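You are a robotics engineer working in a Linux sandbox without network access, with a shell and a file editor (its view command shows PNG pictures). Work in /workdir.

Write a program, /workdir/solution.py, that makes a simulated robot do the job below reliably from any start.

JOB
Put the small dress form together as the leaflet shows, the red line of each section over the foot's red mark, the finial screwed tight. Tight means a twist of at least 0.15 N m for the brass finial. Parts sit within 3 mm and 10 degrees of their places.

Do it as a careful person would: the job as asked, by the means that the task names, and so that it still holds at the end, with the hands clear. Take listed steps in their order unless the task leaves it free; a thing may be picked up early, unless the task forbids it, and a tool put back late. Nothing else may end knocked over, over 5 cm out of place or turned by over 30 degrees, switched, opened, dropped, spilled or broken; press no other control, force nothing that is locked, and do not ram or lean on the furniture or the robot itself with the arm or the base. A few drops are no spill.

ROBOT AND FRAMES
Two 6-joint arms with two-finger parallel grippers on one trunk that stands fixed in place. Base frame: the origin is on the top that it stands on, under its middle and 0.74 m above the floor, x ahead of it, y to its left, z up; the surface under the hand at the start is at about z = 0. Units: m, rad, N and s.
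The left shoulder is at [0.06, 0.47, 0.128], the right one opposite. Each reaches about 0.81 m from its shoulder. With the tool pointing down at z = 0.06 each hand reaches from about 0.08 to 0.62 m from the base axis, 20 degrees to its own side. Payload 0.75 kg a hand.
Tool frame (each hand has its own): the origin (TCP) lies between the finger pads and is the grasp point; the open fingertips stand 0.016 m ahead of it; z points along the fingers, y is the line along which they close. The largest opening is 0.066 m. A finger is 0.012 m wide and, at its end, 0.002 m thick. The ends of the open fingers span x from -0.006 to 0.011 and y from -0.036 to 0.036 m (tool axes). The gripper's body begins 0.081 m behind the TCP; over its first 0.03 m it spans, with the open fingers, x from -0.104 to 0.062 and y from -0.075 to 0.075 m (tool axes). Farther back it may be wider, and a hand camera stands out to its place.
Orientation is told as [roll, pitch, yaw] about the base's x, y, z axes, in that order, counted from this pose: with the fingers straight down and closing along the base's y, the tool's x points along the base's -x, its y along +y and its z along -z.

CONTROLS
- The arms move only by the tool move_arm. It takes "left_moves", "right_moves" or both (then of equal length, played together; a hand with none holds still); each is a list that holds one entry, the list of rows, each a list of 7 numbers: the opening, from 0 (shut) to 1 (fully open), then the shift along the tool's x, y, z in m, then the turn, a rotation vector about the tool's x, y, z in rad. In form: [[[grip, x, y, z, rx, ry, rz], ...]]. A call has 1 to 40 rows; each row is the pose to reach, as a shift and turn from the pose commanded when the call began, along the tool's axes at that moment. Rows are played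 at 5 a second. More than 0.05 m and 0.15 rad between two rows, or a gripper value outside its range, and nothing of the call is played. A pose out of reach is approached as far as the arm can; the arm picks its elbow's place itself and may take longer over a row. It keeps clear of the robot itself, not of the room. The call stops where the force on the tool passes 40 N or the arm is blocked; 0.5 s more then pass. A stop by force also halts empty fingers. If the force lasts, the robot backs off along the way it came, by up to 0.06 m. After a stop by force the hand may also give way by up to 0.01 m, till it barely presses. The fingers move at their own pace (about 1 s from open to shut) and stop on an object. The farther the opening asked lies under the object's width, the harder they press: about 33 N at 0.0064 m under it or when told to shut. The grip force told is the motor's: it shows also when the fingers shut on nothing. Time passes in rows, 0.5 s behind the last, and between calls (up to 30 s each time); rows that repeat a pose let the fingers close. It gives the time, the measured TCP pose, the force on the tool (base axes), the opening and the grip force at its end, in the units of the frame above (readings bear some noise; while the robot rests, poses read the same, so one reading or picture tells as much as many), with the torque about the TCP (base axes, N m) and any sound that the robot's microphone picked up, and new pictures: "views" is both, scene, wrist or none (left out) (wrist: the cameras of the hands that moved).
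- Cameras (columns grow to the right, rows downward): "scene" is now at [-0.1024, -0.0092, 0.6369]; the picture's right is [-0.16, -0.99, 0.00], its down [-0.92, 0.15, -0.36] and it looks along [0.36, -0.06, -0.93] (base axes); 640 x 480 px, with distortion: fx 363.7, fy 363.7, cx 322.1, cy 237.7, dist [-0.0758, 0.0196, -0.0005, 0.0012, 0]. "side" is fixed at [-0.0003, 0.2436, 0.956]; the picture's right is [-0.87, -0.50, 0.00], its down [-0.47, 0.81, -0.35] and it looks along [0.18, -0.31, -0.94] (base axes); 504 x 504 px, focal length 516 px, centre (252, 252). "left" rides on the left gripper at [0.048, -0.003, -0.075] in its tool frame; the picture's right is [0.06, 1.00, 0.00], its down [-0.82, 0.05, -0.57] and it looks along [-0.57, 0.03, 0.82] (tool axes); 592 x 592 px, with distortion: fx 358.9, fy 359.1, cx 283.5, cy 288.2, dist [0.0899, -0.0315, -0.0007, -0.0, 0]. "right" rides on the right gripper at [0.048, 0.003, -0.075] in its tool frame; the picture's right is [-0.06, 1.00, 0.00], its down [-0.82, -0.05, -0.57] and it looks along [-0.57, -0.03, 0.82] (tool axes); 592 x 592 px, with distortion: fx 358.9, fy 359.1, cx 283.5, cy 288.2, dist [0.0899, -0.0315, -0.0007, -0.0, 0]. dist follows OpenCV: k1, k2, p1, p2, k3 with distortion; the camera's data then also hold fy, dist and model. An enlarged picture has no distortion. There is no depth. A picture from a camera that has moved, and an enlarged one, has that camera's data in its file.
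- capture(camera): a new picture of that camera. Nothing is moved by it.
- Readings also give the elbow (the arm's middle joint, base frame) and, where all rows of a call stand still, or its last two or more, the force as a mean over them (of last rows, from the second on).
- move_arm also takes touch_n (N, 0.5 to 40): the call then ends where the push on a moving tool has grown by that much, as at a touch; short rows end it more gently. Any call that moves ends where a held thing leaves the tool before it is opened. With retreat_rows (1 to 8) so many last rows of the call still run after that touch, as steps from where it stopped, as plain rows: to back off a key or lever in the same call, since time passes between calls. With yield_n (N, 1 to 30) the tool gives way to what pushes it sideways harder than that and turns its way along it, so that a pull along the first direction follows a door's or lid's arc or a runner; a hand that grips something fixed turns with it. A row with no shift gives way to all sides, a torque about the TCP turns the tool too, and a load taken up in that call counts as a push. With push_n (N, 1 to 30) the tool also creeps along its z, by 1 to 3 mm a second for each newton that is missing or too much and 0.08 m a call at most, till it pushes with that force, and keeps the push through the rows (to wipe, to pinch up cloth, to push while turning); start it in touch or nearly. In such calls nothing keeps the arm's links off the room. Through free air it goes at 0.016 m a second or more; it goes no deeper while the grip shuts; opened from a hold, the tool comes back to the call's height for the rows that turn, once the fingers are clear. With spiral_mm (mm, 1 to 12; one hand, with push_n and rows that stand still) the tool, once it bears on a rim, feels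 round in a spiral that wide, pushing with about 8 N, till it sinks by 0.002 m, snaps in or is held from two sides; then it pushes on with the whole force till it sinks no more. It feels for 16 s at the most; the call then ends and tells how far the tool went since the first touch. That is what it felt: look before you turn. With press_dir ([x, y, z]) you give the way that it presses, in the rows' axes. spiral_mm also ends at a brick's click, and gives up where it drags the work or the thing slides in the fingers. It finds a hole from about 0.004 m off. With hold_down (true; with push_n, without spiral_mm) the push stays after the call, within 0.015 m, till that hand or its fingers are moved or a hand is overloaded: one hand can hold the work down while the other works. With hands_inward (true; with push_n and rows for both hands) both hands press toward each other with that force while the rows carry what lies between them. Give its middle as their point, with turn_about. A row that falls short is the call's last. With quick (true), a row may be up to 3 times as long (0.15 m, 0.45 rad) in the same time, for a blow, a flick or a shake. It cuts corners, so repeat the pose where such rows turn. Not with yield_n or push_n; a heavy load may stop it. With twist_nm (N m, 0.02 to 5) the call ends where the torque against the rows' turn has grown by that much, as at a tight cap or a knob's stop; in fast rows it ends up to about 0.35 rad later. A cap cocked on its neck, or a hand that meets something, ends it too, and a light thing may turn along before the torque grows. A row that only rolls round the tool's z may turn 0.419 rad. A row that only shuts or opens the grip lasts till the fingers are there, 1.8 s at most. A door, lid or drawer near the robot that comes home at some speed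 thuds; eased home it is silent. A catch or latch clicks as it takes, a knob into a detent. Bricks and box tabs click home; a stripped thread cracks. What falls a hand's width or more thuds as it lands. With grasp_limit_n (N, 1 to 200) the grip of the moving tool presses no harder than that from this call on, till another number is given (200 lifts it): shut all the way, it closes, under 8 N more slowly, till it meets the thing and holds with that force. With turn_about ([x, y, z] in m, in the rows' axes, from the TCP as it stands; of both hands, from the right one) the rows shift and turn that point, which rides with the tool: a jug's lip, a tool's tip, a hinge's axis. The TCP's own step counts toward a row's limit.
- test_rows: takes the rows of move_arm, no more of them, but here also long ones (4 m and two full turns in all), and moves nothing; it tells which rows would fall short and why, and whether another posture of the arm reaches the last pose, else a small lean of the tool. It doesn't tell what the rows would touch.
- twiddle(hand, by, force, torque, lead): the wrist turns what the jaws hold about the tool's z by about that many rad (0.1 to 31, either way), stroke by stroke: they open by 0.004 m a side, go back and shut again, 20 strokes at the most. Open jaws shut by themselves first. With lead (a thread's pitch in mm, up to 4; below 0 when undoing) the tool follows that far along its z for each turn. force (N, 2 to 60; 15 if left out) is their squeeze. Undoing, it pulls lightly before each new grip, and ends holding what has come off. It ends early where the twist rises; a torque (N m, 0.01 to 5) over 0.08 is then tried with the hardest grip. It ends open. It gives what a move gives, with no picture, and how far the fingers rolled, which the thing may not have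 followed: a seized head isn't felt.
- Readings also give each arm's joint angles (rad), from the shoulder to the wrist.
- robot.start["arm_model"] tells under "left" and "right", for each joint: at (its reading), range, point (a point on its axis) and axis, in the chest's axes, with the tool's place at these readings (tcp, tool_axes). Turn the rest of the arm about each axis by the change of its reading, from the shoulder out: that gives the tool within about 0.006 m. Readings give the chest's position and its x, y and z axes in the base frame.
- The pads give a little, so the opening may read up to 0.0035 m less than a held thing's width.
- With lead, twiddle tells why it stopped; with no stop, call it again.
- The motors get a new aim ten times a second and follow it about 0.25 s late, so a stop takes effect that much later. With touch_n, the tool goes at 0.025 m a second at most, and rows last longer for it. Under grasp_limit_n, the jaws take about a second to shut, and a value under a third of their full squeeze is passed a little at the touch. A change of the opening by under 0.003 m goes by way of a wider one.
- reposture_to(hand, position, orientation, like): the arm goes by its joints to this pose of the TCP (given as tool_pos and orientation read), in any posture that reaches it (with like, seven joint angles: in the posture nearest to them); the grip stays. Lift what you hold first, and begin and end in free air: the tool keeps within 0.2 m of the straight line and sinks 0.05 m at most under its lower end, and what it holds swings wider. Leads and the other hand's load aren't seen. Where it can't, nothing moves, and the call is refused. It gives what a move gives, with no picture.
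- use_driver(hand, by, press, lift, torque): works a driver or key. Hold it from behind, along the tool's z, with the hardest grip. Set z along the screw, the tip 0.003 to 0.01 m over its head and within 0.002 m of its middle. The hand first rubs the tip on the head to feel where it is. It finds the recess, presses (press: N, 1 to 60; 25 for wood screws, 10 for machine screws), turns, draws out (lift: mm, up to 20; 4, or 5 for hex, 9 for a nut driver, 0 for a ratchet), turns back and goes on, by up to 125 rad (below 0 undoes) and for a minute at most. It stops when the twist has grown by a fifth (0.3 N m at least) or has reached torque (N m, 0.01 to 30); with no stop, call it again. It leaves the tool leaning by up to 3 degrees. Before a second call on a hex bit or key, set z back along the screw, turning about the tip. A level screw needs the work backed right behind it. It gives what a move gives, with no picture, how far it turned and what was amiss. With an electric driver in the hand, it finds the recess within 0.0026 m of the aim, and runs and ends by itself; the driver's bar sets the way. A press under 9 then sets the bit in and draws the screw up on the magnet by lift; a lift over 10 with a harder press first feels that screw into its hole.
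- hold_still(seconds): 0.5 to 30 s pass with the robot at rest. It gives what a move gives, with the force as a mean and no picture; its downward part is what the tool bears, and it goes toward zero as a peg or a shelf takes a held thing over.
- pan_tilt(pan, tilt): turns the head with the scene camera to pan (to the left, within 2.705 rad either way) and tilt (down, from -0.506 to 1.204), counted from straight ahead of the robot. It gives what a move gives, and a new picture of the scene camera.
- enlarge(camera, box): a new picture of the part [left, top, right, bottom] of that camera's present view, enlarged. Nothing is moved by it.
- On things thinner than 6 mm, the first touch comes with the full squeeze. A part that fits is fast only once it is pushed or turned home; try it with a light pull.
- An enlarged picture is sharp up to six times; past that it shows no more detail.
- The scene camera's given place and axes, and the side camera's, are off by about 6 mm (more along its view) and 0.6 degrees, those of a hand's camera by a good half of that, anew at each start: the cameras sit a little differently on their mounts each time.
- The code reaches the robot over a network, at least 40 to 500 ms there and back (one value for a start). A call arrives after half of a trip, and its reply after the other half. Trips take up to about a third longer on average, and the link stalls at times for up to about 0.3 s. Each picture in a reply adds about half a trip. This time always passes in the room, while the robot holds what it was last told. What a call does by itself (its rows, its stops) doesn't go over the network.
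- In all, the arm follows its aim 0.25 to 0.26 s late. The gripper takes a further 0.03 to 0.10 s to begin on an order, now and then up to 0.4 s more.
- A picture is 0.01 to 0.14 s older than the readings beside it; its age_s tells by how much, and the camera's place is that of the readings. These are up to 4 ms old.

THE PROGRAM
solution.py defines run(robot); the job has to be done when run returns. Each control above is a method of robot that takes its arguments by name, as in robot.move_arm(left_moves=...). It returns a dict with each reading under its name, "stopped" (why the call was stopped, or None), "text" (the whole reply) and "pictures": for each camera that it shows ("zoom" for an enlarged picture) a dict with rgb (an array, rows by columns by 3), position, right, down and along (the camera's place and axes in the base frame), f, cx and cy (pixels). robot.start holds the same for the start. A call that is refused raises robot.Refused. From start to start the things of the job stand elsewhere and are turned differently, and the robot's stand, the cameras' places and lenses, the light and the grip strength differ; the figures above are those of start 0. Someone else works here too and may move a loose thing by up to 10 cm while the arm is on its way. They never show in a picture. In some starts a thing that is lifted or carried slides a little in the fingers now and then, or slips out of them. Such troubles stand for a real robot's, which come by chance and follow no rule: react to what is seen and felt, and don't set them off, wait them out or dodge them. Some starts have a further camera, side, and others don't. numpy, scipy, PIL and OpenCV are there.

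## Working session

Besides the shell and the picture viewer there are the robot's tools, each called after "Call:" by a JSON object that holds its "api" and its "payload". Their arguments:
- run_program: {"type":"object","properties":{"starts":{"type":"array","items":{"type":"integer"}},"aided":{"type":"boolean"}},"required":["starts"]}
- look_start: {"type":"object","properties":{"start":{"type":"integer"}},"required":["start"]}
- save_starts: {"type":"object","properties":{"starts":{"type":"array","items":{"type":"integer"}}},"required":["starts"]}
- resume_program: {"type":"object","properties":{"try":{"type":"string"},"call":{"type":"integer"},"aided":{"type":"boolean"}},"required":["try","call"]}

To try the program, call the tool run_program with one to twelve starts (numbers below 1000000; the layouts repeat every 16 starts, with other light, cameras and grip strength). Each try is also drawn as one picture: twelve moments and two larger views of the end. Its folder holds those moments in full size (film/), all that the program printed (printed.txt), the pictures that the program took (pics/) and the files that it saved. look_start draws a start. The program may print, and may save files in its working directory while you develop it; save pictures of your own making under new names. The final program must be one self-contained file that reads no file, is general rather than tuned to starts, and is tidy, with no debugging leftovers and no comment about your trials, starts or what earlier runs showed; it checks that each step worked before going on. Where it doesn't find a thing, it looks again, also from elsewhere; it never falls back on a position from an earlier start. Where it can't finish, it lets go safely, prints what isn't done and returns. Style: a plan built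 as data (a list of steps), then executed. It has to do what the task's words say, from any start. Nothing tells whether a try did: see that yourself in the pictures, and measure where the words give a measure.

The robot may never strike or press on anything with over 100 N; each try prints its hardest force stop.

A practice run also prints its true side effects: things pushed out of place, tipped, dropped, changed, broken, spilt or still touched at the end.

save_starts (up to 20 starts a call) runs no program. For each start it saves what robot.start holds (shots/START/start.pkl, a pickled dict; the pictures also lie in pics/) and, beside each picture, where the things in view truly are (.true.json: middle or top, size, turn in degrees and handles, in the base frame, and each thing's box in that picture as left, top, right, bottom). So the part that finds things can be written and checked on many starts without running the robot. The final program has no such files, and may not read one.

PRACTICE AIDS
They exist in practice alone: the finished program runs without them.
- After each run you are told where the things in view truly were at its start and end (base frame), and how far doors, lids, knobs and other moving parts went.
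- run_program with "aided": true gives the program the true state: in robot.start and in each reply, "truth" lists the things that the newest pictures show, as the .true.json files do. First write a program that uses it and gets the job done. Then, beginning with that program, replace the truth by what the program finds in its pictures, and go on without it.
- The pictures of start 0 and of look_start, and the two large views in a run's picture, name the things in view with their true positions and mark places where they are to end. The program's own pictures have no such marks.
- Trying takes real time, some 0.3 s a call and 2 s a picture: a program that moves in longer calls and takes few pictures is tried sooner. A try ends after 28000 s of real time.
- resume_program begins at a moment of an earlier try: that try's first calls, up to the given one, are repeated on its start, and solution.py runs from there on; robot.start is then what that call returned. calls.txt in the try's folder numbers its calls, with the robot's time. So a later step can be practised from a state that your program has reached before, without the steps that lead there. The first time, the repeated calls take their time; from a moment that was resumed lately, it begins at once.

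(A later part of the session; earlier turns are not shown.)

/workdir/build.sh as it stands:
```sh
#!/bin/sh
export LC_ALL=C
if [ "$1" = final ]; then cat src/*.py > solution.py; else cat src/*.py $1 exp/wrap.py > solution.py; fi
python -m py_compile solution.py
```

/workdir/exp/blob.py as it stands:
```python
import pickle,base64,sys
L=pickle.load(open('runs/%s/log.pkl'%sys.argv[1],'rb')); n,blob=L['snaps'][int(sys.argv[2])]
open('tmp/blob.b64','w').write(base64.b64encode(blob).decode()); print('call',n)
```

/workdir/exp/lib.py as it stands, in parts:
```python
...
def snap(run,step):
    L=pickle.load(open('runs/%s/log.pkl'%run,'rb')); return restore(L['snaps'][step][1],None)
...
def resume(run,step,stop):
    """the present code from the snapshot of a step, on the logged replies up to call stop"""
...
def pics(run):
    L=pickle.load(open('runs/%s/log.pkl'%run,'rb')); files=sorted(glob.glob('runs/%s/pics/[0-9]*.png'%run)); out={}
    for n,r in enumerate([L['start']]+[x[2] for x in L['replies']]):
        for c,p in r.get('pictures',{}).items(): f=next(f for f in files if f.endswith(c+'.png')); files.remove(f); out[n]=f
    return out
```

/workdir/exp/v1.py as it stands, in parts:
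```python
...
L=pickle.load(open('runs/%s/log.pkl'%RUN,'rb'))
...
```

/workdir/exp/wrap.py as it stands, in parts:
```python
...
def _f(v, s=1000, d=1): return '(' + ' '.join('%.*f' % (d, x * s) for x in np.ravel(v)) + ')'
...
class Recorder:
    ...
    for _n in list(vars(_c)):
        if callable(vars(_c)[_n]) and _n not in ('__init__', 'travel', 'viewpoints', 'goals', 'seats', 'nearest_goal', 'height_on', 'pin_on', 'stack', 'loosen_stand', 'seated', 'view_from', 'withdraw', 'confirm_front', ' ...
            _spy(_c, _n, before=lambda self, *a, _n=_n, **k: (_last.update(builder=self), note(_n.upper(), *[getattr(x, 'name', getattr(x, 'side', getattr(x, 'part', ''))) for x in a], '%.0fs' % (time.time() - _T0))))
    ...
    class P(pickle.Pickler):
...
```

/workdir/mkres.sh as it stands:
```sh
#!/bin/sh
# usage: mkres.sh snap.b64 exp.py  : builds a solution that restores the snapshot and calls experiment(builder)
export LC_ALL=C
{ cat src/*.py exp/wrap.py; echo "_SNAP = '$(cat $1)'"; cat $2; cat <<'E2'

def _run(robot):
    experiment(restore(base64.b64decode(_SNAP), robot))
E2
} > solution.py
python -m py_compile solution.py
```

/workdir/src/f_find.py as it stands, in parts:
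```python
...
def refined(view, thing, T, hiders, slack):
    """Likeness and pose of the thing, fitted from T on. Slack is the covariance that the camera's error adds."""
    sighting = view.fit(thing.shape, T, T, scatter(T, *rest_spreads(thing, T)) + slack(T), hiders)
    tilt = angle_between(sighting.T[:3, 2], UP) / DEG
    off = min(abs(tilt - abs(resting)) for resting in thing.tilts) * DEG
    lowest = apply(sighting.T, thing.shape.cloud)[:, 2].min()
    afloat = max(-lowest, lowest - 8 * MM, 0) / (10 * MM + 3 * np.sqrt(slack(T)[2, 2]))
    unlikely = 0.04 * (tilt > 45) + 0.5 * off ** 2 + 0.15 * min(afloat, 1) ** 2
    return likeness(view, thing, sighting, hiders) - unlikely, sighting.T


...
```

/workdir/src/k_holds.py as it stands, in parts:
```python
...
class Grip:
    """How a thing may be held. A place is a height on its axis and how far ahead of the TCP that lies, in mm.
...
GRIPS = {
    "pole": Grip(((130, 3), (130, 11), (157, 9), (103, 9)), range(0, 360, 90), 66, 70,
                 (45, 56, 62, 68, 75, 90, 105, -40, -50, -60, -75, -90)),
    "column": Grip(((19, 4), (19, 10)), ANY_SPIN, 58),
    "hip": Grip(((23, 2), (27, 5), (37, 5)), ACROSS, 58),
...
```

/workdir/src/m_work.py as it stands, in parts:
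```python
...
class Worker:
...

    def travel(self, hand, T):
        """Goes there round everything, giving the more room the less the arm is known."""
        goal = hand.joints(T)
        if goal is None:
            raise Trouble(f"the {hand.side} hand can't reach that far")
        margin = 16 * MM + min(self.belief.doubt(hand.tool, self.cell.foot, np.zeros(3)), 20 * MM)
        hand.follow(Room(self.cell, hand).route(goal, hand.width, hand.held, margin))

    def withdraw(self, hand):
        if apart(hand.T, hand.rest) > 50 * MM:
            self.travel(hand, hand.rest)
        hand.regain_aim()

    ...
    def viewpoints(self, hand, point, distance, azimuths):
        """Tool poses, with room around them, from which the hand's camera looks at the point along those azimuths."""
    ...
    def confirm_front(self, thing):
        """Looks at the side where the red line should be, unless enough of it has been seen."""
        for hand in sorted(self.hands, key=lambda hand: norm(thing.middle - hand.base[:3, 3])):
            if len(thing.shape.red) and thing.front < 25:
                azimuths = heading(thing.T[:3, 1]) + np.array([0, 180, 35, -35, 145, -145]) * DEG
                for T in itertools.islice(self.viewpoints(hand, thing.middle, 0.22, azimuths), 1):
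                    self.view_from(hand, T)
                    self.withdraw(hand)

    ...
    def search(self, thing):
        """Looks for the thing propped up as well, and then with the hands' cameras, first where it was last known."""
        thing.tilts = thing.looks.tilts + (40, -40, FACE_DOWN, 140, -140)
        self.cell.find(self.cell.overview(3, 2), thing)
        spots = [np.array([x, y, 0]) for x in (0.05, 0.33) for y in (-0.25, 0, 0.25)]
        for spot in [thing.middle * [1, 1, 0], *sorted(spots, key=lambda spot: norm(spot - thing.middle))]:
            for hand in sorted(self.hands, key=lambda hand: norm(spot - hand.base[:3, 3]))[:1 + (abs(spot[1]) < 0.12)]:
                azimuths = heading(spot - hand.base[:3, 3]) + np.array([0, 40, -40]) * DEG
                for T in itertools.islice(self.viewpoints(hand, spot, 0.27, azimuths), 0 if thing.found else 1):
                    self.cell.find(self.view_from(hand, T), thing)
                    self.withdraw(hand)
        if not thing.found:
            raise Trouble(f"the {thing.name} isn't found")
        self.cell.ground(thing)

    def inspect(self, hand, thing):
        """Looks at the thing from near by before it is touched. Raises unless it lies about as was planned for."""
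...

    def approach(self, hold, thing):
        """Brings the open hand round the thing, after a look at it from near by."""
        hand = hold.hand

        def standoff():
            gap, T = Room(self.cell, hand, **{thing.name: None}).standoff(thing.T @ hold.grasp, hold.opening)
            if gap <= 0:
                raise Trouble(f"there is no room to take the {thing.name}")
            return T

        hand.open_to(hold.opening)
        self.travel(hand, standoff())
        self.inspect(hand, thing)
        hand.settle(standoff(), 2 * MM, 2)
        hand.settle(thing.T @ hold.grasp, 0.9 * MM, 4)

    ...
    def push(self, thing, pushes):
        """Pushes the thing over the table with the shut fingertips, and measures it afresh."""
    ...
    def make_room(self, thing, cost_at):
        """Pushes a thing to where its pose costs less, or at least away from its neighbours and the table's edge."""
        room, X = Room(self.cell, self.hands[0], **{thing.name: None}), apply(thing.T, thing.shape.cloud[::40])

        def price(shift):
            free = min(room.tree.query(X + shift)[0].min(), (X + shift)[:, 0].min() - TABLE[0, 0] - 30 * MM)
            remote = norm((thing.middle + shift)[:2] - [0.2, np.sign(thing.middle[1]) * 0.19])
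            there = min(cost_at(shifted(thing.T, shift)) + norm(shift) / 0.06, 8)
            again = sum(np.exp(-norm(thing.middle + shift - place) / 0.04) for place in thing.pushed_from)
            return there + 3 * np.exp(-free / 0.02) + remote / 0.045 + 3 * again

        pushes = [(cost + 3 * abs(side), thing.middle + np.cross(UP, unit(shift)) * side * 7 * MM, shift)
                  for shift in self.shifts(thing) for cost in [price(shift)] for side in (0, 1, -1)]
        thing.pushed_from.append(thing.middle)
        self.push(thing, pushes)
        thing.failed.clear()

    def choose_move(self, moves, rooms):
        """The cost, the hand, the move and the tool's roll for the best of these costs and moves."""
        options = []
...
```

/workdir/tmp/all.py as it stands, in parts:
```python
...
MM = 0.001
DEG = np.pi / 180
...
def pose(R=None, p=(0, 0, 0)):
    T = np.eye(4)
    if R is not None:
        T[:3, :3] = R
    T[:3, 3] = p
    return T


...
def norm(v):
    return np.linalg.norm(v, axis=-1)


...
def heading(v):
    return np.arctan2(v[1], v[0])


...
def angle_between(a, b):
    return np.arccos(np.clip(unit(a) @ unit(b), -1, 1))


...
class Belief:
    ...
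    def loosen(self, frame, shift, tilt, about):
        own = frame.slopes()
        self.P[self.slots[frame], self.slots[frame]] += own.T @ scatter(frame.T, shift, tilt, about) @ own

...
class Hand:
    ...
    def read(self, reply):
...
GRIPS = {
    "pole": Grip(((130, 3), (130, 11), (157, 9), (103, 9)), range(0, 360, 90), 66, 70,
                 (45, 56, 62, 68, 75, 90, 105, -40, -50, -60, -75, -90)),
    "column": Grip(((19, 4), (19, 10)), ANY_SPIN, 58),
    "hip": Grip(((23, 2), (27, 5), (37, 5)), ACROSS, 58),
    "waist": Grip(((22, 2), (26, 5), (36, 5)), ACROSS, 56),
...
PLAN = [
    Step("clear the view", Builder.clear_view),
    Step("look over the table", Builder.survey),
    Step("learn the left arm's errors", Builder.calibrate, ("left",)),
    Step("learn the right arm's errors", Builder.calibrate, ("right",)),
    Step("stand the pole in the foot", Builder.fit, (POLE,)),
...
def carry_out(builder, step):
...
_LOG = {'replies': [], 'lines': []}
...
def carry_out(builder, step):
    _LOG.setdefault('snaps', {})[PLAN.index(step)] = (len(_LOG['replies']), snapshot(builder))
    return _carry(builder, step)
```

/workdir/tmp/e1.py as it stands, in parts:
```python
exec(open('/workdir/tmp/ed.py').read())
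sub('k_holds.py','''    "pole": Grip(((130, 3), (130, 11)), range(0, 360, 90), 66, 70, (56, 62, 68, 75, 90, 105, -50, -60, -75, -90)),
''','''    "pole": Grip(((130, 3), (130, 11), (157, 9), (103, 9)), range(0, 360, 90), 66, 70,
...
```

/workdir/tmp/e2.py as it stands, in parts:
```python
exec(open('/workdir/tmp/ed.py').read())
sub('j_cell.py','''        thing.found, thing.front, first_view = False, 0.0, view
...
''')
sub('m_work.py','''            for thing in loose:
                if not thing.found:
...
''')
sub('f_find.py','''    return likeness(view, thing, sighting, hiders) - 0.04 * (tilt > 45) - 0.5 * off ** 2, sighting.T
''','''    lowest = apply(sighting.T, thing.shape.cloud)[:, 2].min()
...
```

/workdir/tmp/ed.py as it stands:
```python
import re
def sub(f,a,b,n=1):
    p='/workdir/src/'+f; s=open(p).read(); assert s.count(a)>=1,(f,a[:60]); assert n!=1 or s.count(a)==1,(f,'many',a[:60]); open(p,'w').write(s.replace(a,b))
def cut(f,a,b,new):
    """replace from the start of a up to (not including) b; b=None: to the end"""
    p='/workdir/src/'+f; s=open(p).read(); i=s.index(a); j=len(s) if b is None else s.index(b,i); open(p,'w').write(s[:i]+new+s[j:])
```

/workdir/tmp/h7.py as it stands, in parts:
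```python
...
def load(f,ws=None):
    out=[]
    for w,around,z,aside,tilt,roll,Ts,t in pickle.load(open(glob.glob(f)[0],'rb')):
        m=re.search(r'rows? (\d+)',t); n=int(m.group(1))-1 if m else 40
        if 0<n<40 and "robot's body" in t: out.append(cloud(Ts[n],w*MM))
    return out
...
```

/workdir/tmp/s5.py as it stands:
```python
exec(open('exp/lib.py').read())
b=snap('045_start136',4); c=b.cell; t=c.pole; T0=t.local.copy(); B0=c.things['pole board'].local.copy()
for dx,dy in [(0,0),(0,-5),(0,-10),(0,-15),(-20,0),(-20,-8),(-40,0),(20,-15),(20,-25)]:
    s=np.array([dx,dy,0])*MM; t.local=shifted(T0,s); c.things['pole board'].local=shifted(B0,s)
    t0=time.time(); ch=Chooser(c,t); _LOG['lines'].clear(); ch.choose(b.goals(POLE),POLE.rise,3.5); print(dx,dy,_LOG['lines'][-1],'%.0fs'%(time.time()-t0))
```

```bash
cd /workdir; export LC_ALL=C OMP_NUM_THREADS=1; cat > tmp/e3.py <<'E'
exec(open('/workdir/tmp/ed.py').read())
sub('k_holds.py','''    "pole": Grip(((130, 3), (130, 11), (157, 9), (103, 9)), range(0, 360, 90), 66, 70,
                 (45, 56, 62, 68, 75, 90, 105, -40, -50, -60, -75, -90)),
''','''    "pole": Grip(((130, 3), (130, 11), (155, 11), (105, 11), (175, 11)), range(0, 360, 90), 66, 70,
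                 (56, 62, 68, 75, 90, 105, -50, -60, -75, -90)),
''')
E
python tmp/e3.py; python tmp/s5.py; grep -n "grip right\|move right" runs/045_start136/notes.txt | sed -n 5,25p | cut -c1-140; python exp/blob.py 045_start136 4
```

```text
0 0   0  choose pole right angle 56 (0.0 9.1 161.2) direct 5s
0 -5   0  choose pole right angle -50 (0.0 8.4 162.1) (278 -308 25) 6s
0 -10   0  choose pole right angle 56 (0.0 9.1 181.2) (42 -308 25) 5s
0 -15   0  choose pole right angle 56 (0.0 9.1 181.2) (22 -308 25) 5s
-20 0   0  choose pole right angle -50 (0.0 8.4 182.1) (258 -308 25) 5s
-20 -8   0  choose NONE 3s
-40 0   0  choose NONE 2s
20 -15   0  choose pole right angle 56 (0.0 9.1 161.2) direct 1s
20 -25   0  choose pole right angle 56 (0.0 9.1 161.2) direct 5s
99: 35   move right 2 to (-44 -233 87) err (-1.7 -0.0 -0.3)(0.2 0.3 0.3) F (-0 0 -0)
108: 37   move right 2 to (301 -76 167) err (1.3 -1.2 1.3)(0.2 0.2 -0.2) F (-0 -1 -0)
116: 39   move right 1 to (328 -470 278) err (-1.4 -0.8 -0.4)(0.0 0.1 -0.4) F (1 -0 0)
204: 48   grip right 30.0 -> 29.9
205: 49   move right 1 to (158 -342 79) err (1.1 0.5 -0.6)(-0.2 0.2 0.2) F (1 -0 -0)
208: 51   move right 1 to (155 -343 79) err (-1.6 -0.6 -0.9)(-0.2 0.3 -0.1) F (0 0 -2)
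209: 52   move right 1 to (157 -342 81) err (0.9 0.3 0.9)(0.1 -0.4 0.3) F (0 1 -1)
210: 53   move right 1 to (122 -335 38) err (0.1 0.4 0.8)(0.2 -0.1 0.1) F (-0 0 -1)
211: 54   move right 1 to (122 -336 37) err (0.4 -0.1 -0.0)(-0.1 -0.2 0.1) F (1 -0 0)
212: 55   grip right 0.0 -> 11.2
213: 56   move right 1 to (123 -335 77) err (0.7 0.2 -0.2)(-0.0 -0.0 0.1) F (1 -0 -2)
216: 59   move right 2 to (139 -220 73) err (-0.1 -1.1 -0.0)(0.0 0.1 -0.0) F (-0 1 -0)
219: 61   move right 1 to (138 -219 39) err (-1.0 -0.3 0.5)(-0.1 0.1 -0.0) F (-0 -2 -1)
220: 62   move right 1 to (140 -219 33) err (0.8 0.5 0.3)(0.1 -0.3 0.1) F (1 -2 -1)
222: 63   grip right 66.0 -> 65.6
223: 64   move right 1 to (109 -202 74) err (-0.4 -0.6 -1.5)(-0.4 -0.2 -0.0) F (0 -1 -1)
225: 66   move right 1 to (330 -470 278) err (-0.2 -0.3 0.0)(-0.0 -0.3 0.1) F (1 1 -0)
241: 69   grip right 30.0 -> 29.7
242: 70   move right 1 to (132 -201 80) err (0.8 0.8 0.5)(0.0 -0.1 0.2) F (1 1 1)
246: 72   move right 1 to (148 -220 30) err (0.4 -1.1 0.1)(0.2 0.1 0.0) F (-0 -2 -1)
247: 73   move right 1 to (147 -217 28) err (-0.9 1.4 -1.2)(-0.1 -0.0 -0.0) F (-0 0 -1)
call 39
```

```bash
cd /workdir; export LC_ALL=C OMP_NUM_THREADS=1; cat > tmp/x.py <<'E'
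def experiment(b):
    global ATTEMPTS
    ATTEMPTS = 2
    print(carry_out(b, PLAN[4]))
    print('\n'.join(l[:120] for l in _LOG['lines'] if 'see hand pole T' in l or 'see hand pole F' in l or 'choose' in l or 'TROUBLE' in l or 'height' in l))
E
./mkres.sh tmp/blob.b64 tmp/x.py
```

```text
(no output)
```

Call:
{"api": "resume_program", "payload": {"try": "045_start136", "call": 39}}

```text
start 136: the program ran to its end; ended at 213 s after 28 calls; force stops 0; side effects: none; picture: runs/046_start136/film.png
truly, at the start (base frame, m): iron foot middle [0.188, -0.06, 0.02], turned -90.0 degrees; square pole middle [0.124, -0.331, 0.028], turned 78.0 degrees; wooden column middle [0.277, -0.051, 0.018], turned 1.0 degrees; hip section middle [0.071, 0.33, 0.025], turned -18.0 degrees; waist section middle [0.027, 0.17, 0.029], turned 22.0 degrees; bust section middle [0.197, 0.211, 0.044], turned -173.0 degrees; neck piece middle [0.232, 0.034, 0.01], turned -175.0 degrees; neck plate middle [0.179, 0.081, 0.013], turned -169.0 degrees; brass finial middle [0.016, -0.109, 0.015], turned 9.0 degrees; yellow t-shirt middle [0.372, -0.544, 0.009], its own corners (two of the hem, then the upper outer ends) [[0.438, -0.423, 0.002], [0.431, -0.425, 0.016], [0.509, -0.525, 0.009], [0.518, -0.535, 0.01]], the middle of its top edge [0.276, -0.447, 0.023], 32% lying open; dress form leaflet middle [0.449, -0.095, 0.133], turned -93.0 degrees; section board middle [0.162, 0.171, 0.004], turned -87.0 degrees; pink scarf middle [0.395, 0.408, 0.018], its own corners [[0.434, 0.383, 0.001], [0.495, 0.49, 0.001], [0.3, 0.501, 0.001], [0.266, 0.341, 0.001]], 37% lying open; pole board middle [0.138, -0.273, 0.011], turned -102.0 degrees
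truly, at the end (base frame, m): iron foot middle [0.188, -0.06, 0.02], turned -90.0 degrees; square pole middle [0.188, -0.06, 0.146], turned 179.0 degrees; wooden column middle [0.277, -0.051, 0.018], turned 1.0 degrees; hip section middle [0.071, 0.33, 0.025], turned -18.0 degrees; waist section middle [0.027, 0.17, 0.029], turned 22.0 degrees; bust section middle [0.197, 0.211, 0.044], turned -173.0 degrees; neck piece middle [0.232, 0.034, 0.01], turned -175.0 degrees; neck plate middle [0.179, 0.081, 0.013], turned -169.0 degrees; brass finial middle [0.016, -0.109, 0.015], turned 9.0 degrees; pink scarf middle [0.395, 0.408, 0.018], its own corners [[0.434, 0.383, 0.001], [0.495, 0.49, 0.001], [0.3, 0.501, 0.001], [0.266, 0.341, 0.001]], 37% lying open; yellow t-shirt middle [0.372, -0.544, 0.009], its own corners (two of the hem, then the upper outer ends) [[0.438, -0.423, 0.002], [0.431, -0.425, 0.016], [0.509, -0.525, 0.009], [0.518, -0.535, 0.01]], the middle of its top edge [0.276, -0.447, 0.023], 32% lying open; pole board middle [0.138, -0.273, 0.011], turned -102.0 degrees; dress form leaflet middle [0.449, -0.095, 0.133], turned -93.0 degrees; section board middle [0.162, 0.171, 0.004], turned -87.0 degrees
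True
  2  choose pole right angle 56 (0.0 9.1 161.2) direct
  5    see hand pole True 0.93 n208 d1.2 (-1.8 0.0 1.3)(-0.2 0.2 -0.1)
 12    see hand pole True 0.99 n55 d2.5 (-0.2 0.2 2.4)(-0.2 0.9 -0.2)
 14    see hand pole True 0.83 n57 d2.2 (0.0 1.3 0.1)(1.7 -0.1 0.0)
 17    see hand pole True 0.91 n59 d1.9 (0.0 0.1 0.0)(0.2 -0.1 -0.0)
 21    see hand pole True 0.86 n58 d1.9 (-0.0 0.0 -0.0)(-0.1 0.0 0.0)
 21   height pole (0.2 0.7 11.1)(-0.2 0.2 -0.1)
 26    see hand pole True 0.91 n208 d4.0 (0.2 0.5 0.4)(-0.3 -0.1 -0.4)
 28   height pole (0.1 0.1 0.6)(-0.1 0.0 -0.6)
calls 28 real 224s cpu 8s troubles 0
```

```bash
cd /workdir; export LC_ALL=C OMP_NUM_THREADS=1; cat > tmp/x.py <<'E'
def experiment(b):
    global ATTEMPTS
    ATTEMPTS = 2
    GRIPS['pole'].places = ((175, 11),)
    print(carry_out(b, PLAN[4]))
    print('\n'.join(l[:120] for l in _LOG['lines'] if 'see hand pole T' in l or 'see hand pole F' in l or 'choose' in l or 'TROUBLE' in l or 'height' in l))
E
./mkres.sh tmp/blob.b64 tmp/x.py
```

```text
(no output)
```

Call:
{"api": "resume_program", "payload": {"try": "045_start136", "call": 39}}

```text
start 136: the program ran to its end; ended at 214 s after 29 calls; force stops 0; side effects: none; picture: runs/047_start136/film.png
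truly, at the start (base frame, m): iron foot middle [0.188, -0.06, 0.02], turned -90.0 degrees; square pole middle [0.124, -0.331, 0.028], turned 78.0 degrees; wooden column middle [0.277, -0.051, 0.018], turned 1.0 degrees; hip section middle [0.071, 0.33, 0.025], turned -18.0 degrees; waist section middle [0.027, 0.17, 0.029], turned 22.0 degrees; bust section middle [0.197, 0.211, 0.044], turned -173.0 degrees; neck piece middle [0.232, 0.034, 0.01], turned -175.0 degrees; neck plate middle [0.179, 0.081, 0.013], turned -169.0 degrees; brass finial middle [0.016, -0.109, 0.015], turned 9.0 degrees; yellow t-shirt middle [0.372, -0.544, 0.009], its own corners (two of the hem, then the upper outer ends) [[0.438, -0.423, 0.002], [0.431, -0.425, 0.016], [0.509, -0.525, 0.009], [0.518, -0.535, 0.01]], the middle of its top edge [0.276, -0.447, 0.023], 32% lying open; dress form leaflet middle [0.449, -0.095, 0.133], turned -93.0 degrees; section board middle [0.162, 0.171, 0.004], turned -87.0 degrees; pink scarf middle [0.395, 0.408, 0.018], its own corners [[0.434, 0.383, 0.001], [0.495, 0.49, 0.001], [0.3, 0.501, 0.001], [0.266, 0.341, 0.001]], 37% lying open; pole board middle [0.138, -0.273, 0.011], turned -102.0 degrees
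truly, at the end (base frame, m): iron foot middle [0.188, -0.06, 0.02], turned -90.0 degrees; square pole middle [0.188, -0.06, 0.146], turned 179.0 degrees; wooden column middle [0.277, -0.051, 0.018], turned 1.0 degrees; hip section middle [0.071, 0.33, 0.025], turned -18.0 degrees; waist section middle [0.027, 0.17, 0.029], turned 22.0 degrees; bust section middle [0.197, 0.211, 0.044], turned -173.0 degrees; neck piece middle [0.232, 0.034, 0.01], turned -175.0 degrees; neck plate middle [0.179, 0.081, 0.013], turned -169.0 degrees; brass finial middle [0.016, -0.109, 0.015], turned 9.0 degrees; pink scarf middle [0.395, 0.408, 0.018], its own corners [[0.434, 0.383, 0.001], [0.495, 0.49, 0.001], [0.3, 0.501, 0.001], [0.266, 0.341, 0.001]], 37% lying open; yellow t-shirt middle [0.372, -0.544, 0.009], its own corners (two of the hem, then the upper outer ends) [[0.438, -0.423, 0.002], [0.431, -0.425, 0.016], [0.509, -0.525, 0.009], [0.518, -0.535, 0.01]], the middle of its top edge [0.276, -0.447, 0.023], 32% lying open; pole board middle [0.138, -0.273, 0.011], turned -102.0 degrees; dress form leaflet middle [0.449, -0.095, 0.133], turned -93.0 degrees; section board middle [0.162, 0.171, 0.004], turned -87.0 degrees
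True
  2  choose pole right angle 68 (0.0 10.2 179.1) direct
  5    see hand pole True 0.91 n175 d1.3 (-1.6 0.1 1.1)(-0.1 0.2 -0.1)
 10    see hand pole True 0.99 n49 d3.3 (-0.5 -0.1 3.1)(0.0 1.7 -0.1)
 12    see hand pole True 0.92 n50 d2.2 (0.1 1.3 0.2)(1.4 -0.1 0.0)
 16    see hand pole True 0.94 n50 d2.0 (0.1 0.4 0.1)(0.5 -0.1 0.0)
 22    see hand pole True 0.87 n49 d2.0 (-0.0 -0.2 -0.0)(0.0 -0.0 -0.0)
 22   height pole (0.1 3.0 12.8)(0.6 0.1 -0.3)
 27    see hand pole True 0.91 n174 d4.0 (-0.0 0.6 0.1)(-0.3 -0.0 -0.9)
 29   height pole (0.1 0.2 0.5)(-0.1 -0.1 -0.8)
calls 29 real 93s cpu 7s troubles 0
```

```bash
cd /workdir; export LC_ALL=C OMP_NUM_THREADS=1; cat > tmp/e4.py <<'E'
exec(open('/workdir/tmp/ed.py').read())
sub('m_work.py','''        for hand in sorted(self.hands, key=lambda hand: norm(thing.middle - hand.base[:3, 3])):
            if len''','''        for hand in self.hands_near(thing.middle):
            if len''')
sub('m_work.py','''            for hand in sorted(self.hands, key=lambda hand: norm(spot - hand.base[:3, 3]))[:1 + (abs(spot[1]) < 0.12)]:
''','''            for hand in self.hands_near(spot)[:1 + (abs(spot[1]) < 0.12)]:
''')
sub('m_work.py','''    def travel(self, hand, T):''','''    def hands_near(self, point):
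        return sorted(self.hands, key=lambda hand: norm(point - hand.base[:3, 3]))

    def travel(self, hand, T):''')
sub('m_work.py','''    def approach(self, hold, thing):''','''    def look_closely(self, thing):
        """Has the nearer of the hands that can come over the thing inspect it."""
        for hand in self.hands_near(thing.middle):
            azimuths = heading(thing.middle - hand.base[:3, 3]) + np.array([0, 40, -40, 80, -80]) * DEG
            for T in self.viewpoints(hand, thing.middle, 0.22, azimuths):
                self.travel(hand, T)
                self.inspect(hand, thing)
                self.withdraw(hand)
                return

    def approach(self, hold, thing):''')
sub('m_work.py','''        thing.pushed_from.append(thing.middle)
        self.push(thing, pushes)
        thing.failed.clear()
''','''        thing.pushed_from.append(thing.middle)
        thing.failed.clear()
        if sum(norm(thing.middle - place) < 10 * MM for place in thing.pushed_from) == 2:
            self.look_closely(thing)
        self.push(thing, pushes)
''')
E
python tmp/e4.py; awk 'length>120' src/*.py; cat > tmp/s6.py <<'E'
exec(open('exp/lib.py').read())
for RUN in sys.argv[1:]:
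    old=snap(RUN,2); L=pickle.load(open('runs/%s/log.pkl'%RUN,'rb')); _LOG['lines'].clear(); _LOG['replies'].clear()
    b=resume(RUN,1,L['snaps'][2][0])
    d=[]
    for n,t in b.things.items():
        o=old.things[n]; e=norm(t.middle-o.middle)*1000; a=angle_between(t.T[:3,2],o.T[:3,2])/DEG
        if t.found!=o.found or e>2 or a>3: d.append('%s %s %.0fmm %.0fdeg'%(n,t.found,e,a))
    print(RUN,' '.join(l.split()[-1] for l in _LOG['lines'] if ' cand ' in l),d,flush=True)
E
(timeout 560 python tmp/s6.py 045_start13{0,1,2,3,4,5,6,7,8,9} 045_start14{0,1} > tmp/s6a.txt 2>&1 &) ; timeout 560 python tmp/s6.py 037_start1{18,19,20,21,22,23,24,25,26,27,28,29} 2>&1; sleep 10; cat tmp/s6a.txt
```

```text
037_start118 0.89 0.75 1.01 0.91 0.87 0.82 0.81 0.79 0.83 0.89 0.78 0.96 []
037_start119 0.82 0.74 0.89 0.88 0.91 0.81 0.77 0.71 0.79 0.76 0.79 0.98 []
037_start120 0.88 0.68 0.87 0.93 0.90 0.81 0.87 0.92 0.83 0.88 0.87 0.97 []
037_start121 0.85 0.68 0.96 0.92 0.92 0.77 0.78 0.87 0.83 0.89 0.91 0.95 []
037_start122 0.85 0.69 1.00 0.98 0.92 0.78 0.82 0.94 0.87 0.68 0.82 0.95 []
037_start123 0.82 0.77 0.92 0.94 0.91 0.85 0.86 0.85 0.88 0.82 0.77 0.96 []
037_start124 0.86 0.75 0.93 0.85 0.91 0.81 0.85 0.70 0.90 0.83 0.82 0.95 []
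037_start125 0.87 0.76 0.93 0.96 0.93 0.84 0.83 0.59 0.89 0.73 0.84 0.97 []
037_start126 0.89 0.73 1.00 0.94 0.93 0.87 0.79 0.93 0.89 0.77 0.83 0.96 []
037_start127 0.88 0.73 0.95 0.92 0.93 0.84 0.71 0.87 0.88 0.82 0.76 0.98 ['pole True 3mm 0deg', 'bust True 2mm 0deg', 'plate True 2mm 0deg', 'section board True 2mm 0deg', 'pole board True 3mm 0deg']
037_start128 0.87 0.72 0.90 0.91 0.92 0.81 0.80 0.91 0.82 0.74 0.84 0.97 []
037_start129 0.86 0.73 0.83 0.94 0.89 0.87 0.81 0.95 0.83 0.78 0.85 0.96 []
045_start130 0.92 0.69 1.00 0.90 0.95 0.81 0.85 0.87 0.87 0.72 0.79 0.96 []
045_start131 0.87 0.66 0.92 0.88 0.94 0.73 0.88 0.77 0.86 0.74 0.80 0.96 []
045_start132 0.85 0.67 0.91 0.86 0.94 0.83 0.85 0.87 0.79 0.78 0.89 0.97 []
045_start133 0.85 0.64 0.95 0.96 0.92 0.76 0.86 0.70 0.78 0.80 0.95 0.98 []
045_start134 0.87 0.74 0.99 0.88 0.88 0.80 0.80 0.85 0.80 0.84 0.80 0.95 []
045_start135 0.85 0.74 0.93 0.93 0.91 0.80 0.72 0.71 0.84 0.75 0.84 0.96 ['foot True 35mm 0deg', 'pole True 32mm 4deg', 'bust True 38mm 0deg', 'hip True 37mm 4deg', 'waist True 37mm 4deg', 'column False 171mm 2deg', 'plate False 226mm 19deg', 'finial True 36mm 0deg', 'neck True 36mm 0deg', 'section board True 37mm 0deg', 'pole board True 34mm 0deg', 'leaflet True 26mm 0deg']
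045_start136 0.89 0.68 0.89 0.93 0.92 0.81 0.78 0.91 0.84 0.84 0.86 0.97 []
045_start137 0.83 0.70 0.94 0.93 0.90 0.75 0.77 0.81 0.83 0.91 0.90 0.98 []
045_start138 0.86 0.72 0.98 0.97 0.88 0.78 0.72 0.90 0.83 0.71 0.78 0.95 []
045_start139 0.83 0.70 0.91 0.90 0.87 0.82 0.82 0.85 0.81 0.84 0.84 0.98 []
045_start140 0.86 0.77 0.94 0.96 0.93 0.84 0.80 0.75 0.87 0.86 0.81 0.96 []
```

```bash
cd /workdir; export LC_ALL=C OMP_NUM_THREADS=1; cat > tmp/e5.py <<'E'
exec(open('/workdir/tmp/ed.py').read())
sub('f_find.py','''    unlikely = 0.04 * (tilt > 45) + 0.5 * off ** 2 + 0.15 * min(afloat, 1) ** 2
''','''    unlikely = 0.04 * (tilt > 45) + 0.5 * off ** 2 + 0.15 * min(afloat, 1) ** 2 * (thing.looks.mark != "brass")
''')
sub('f_find.py','''    """Likeness and pose of the thing, fitted from T on. Slack is the covariance that the camera's error adds."""
''','''    """Likeness and pose of the thing, fitted from T on. Slack is the covariance that the camera's error adds.

    A pose counts less at a tilt that the thing can't rest in, and sunk into the table or afloat over it.
    """
''')
E
python tmp/e5.py; awk 'length>120' src/*.py; sed -i "s/'inspect', 'between_fingers')/'inspect', 'between_fingers', 'hands_near')/" exp/wrap.py; cat > tmp/s7.py <<'E'
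exec(open('exp/lib.py').read())
# the hand camera's check in the swapped state, and a dry run of look_closely
RUN='045_start135'; b=snap(RUN,5); c=b.cell; L=pickle.load(open('runs/%s/log.pkl'%RUN,'rb')); P=pics(RUN)
class Rob:
    class Refused(Exception): pass
    def capture(s,camera):
        r=L['replies'][129][2]; r['pictures'][camera]['rgb']=cv2.imread(P[130])[:,:,::-1].copy(); return r
c.robot=Rob(); h=b.hands[0]; h.read(L['replies'][128][2]); t=c.things['column']
t.local=pose(t.local[:3,:3],[-0.028,0.157,0]); c.belief.loosen(t,5*MM,5*DEG,t.T)
try: b.inspect(h,t)
except Trouble as e: print(e)
for n in ('column','plate'): print(n,c.things[n].found,_f(c.things[n].middle))
print('\n'.join(_LOG['lines']))
for n in ('hip','plate','neck','finial'):
    t=c.things[n]; print(n,[len(list(b.viewpoints(h,t.middle,0.22,heading(t.middle-h.base[:3,3])+np.array([0,40,-40,80,-80])*DEG))) for h in b.hands_near(t.middle)])
E
python tmp/s7.py; ./build.sh; cp -r src old/src_ctx12
```

```text
column True (-28.2 176.6 16.0)
plate True (191.6 -116.8 29.8)
  0    see hand column True 0.74 n160 d5.3 first 0.74 (5.1 15.2 -23.9)(-3.8 0.3 0.7)
  0    see hand waist True 0.69 n103 d0.8 (-1.7 1.2 0.6)(-0.0 -0.2 0.2)
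  0    see hand section board True 0.94 n115 d0.6 (0.0 -0.0 -0.0)(-0.0 -0.1 0.0)
hip [10, 0]
plate [8, 0]
neck [7, 0]
finial [6, 2]
```

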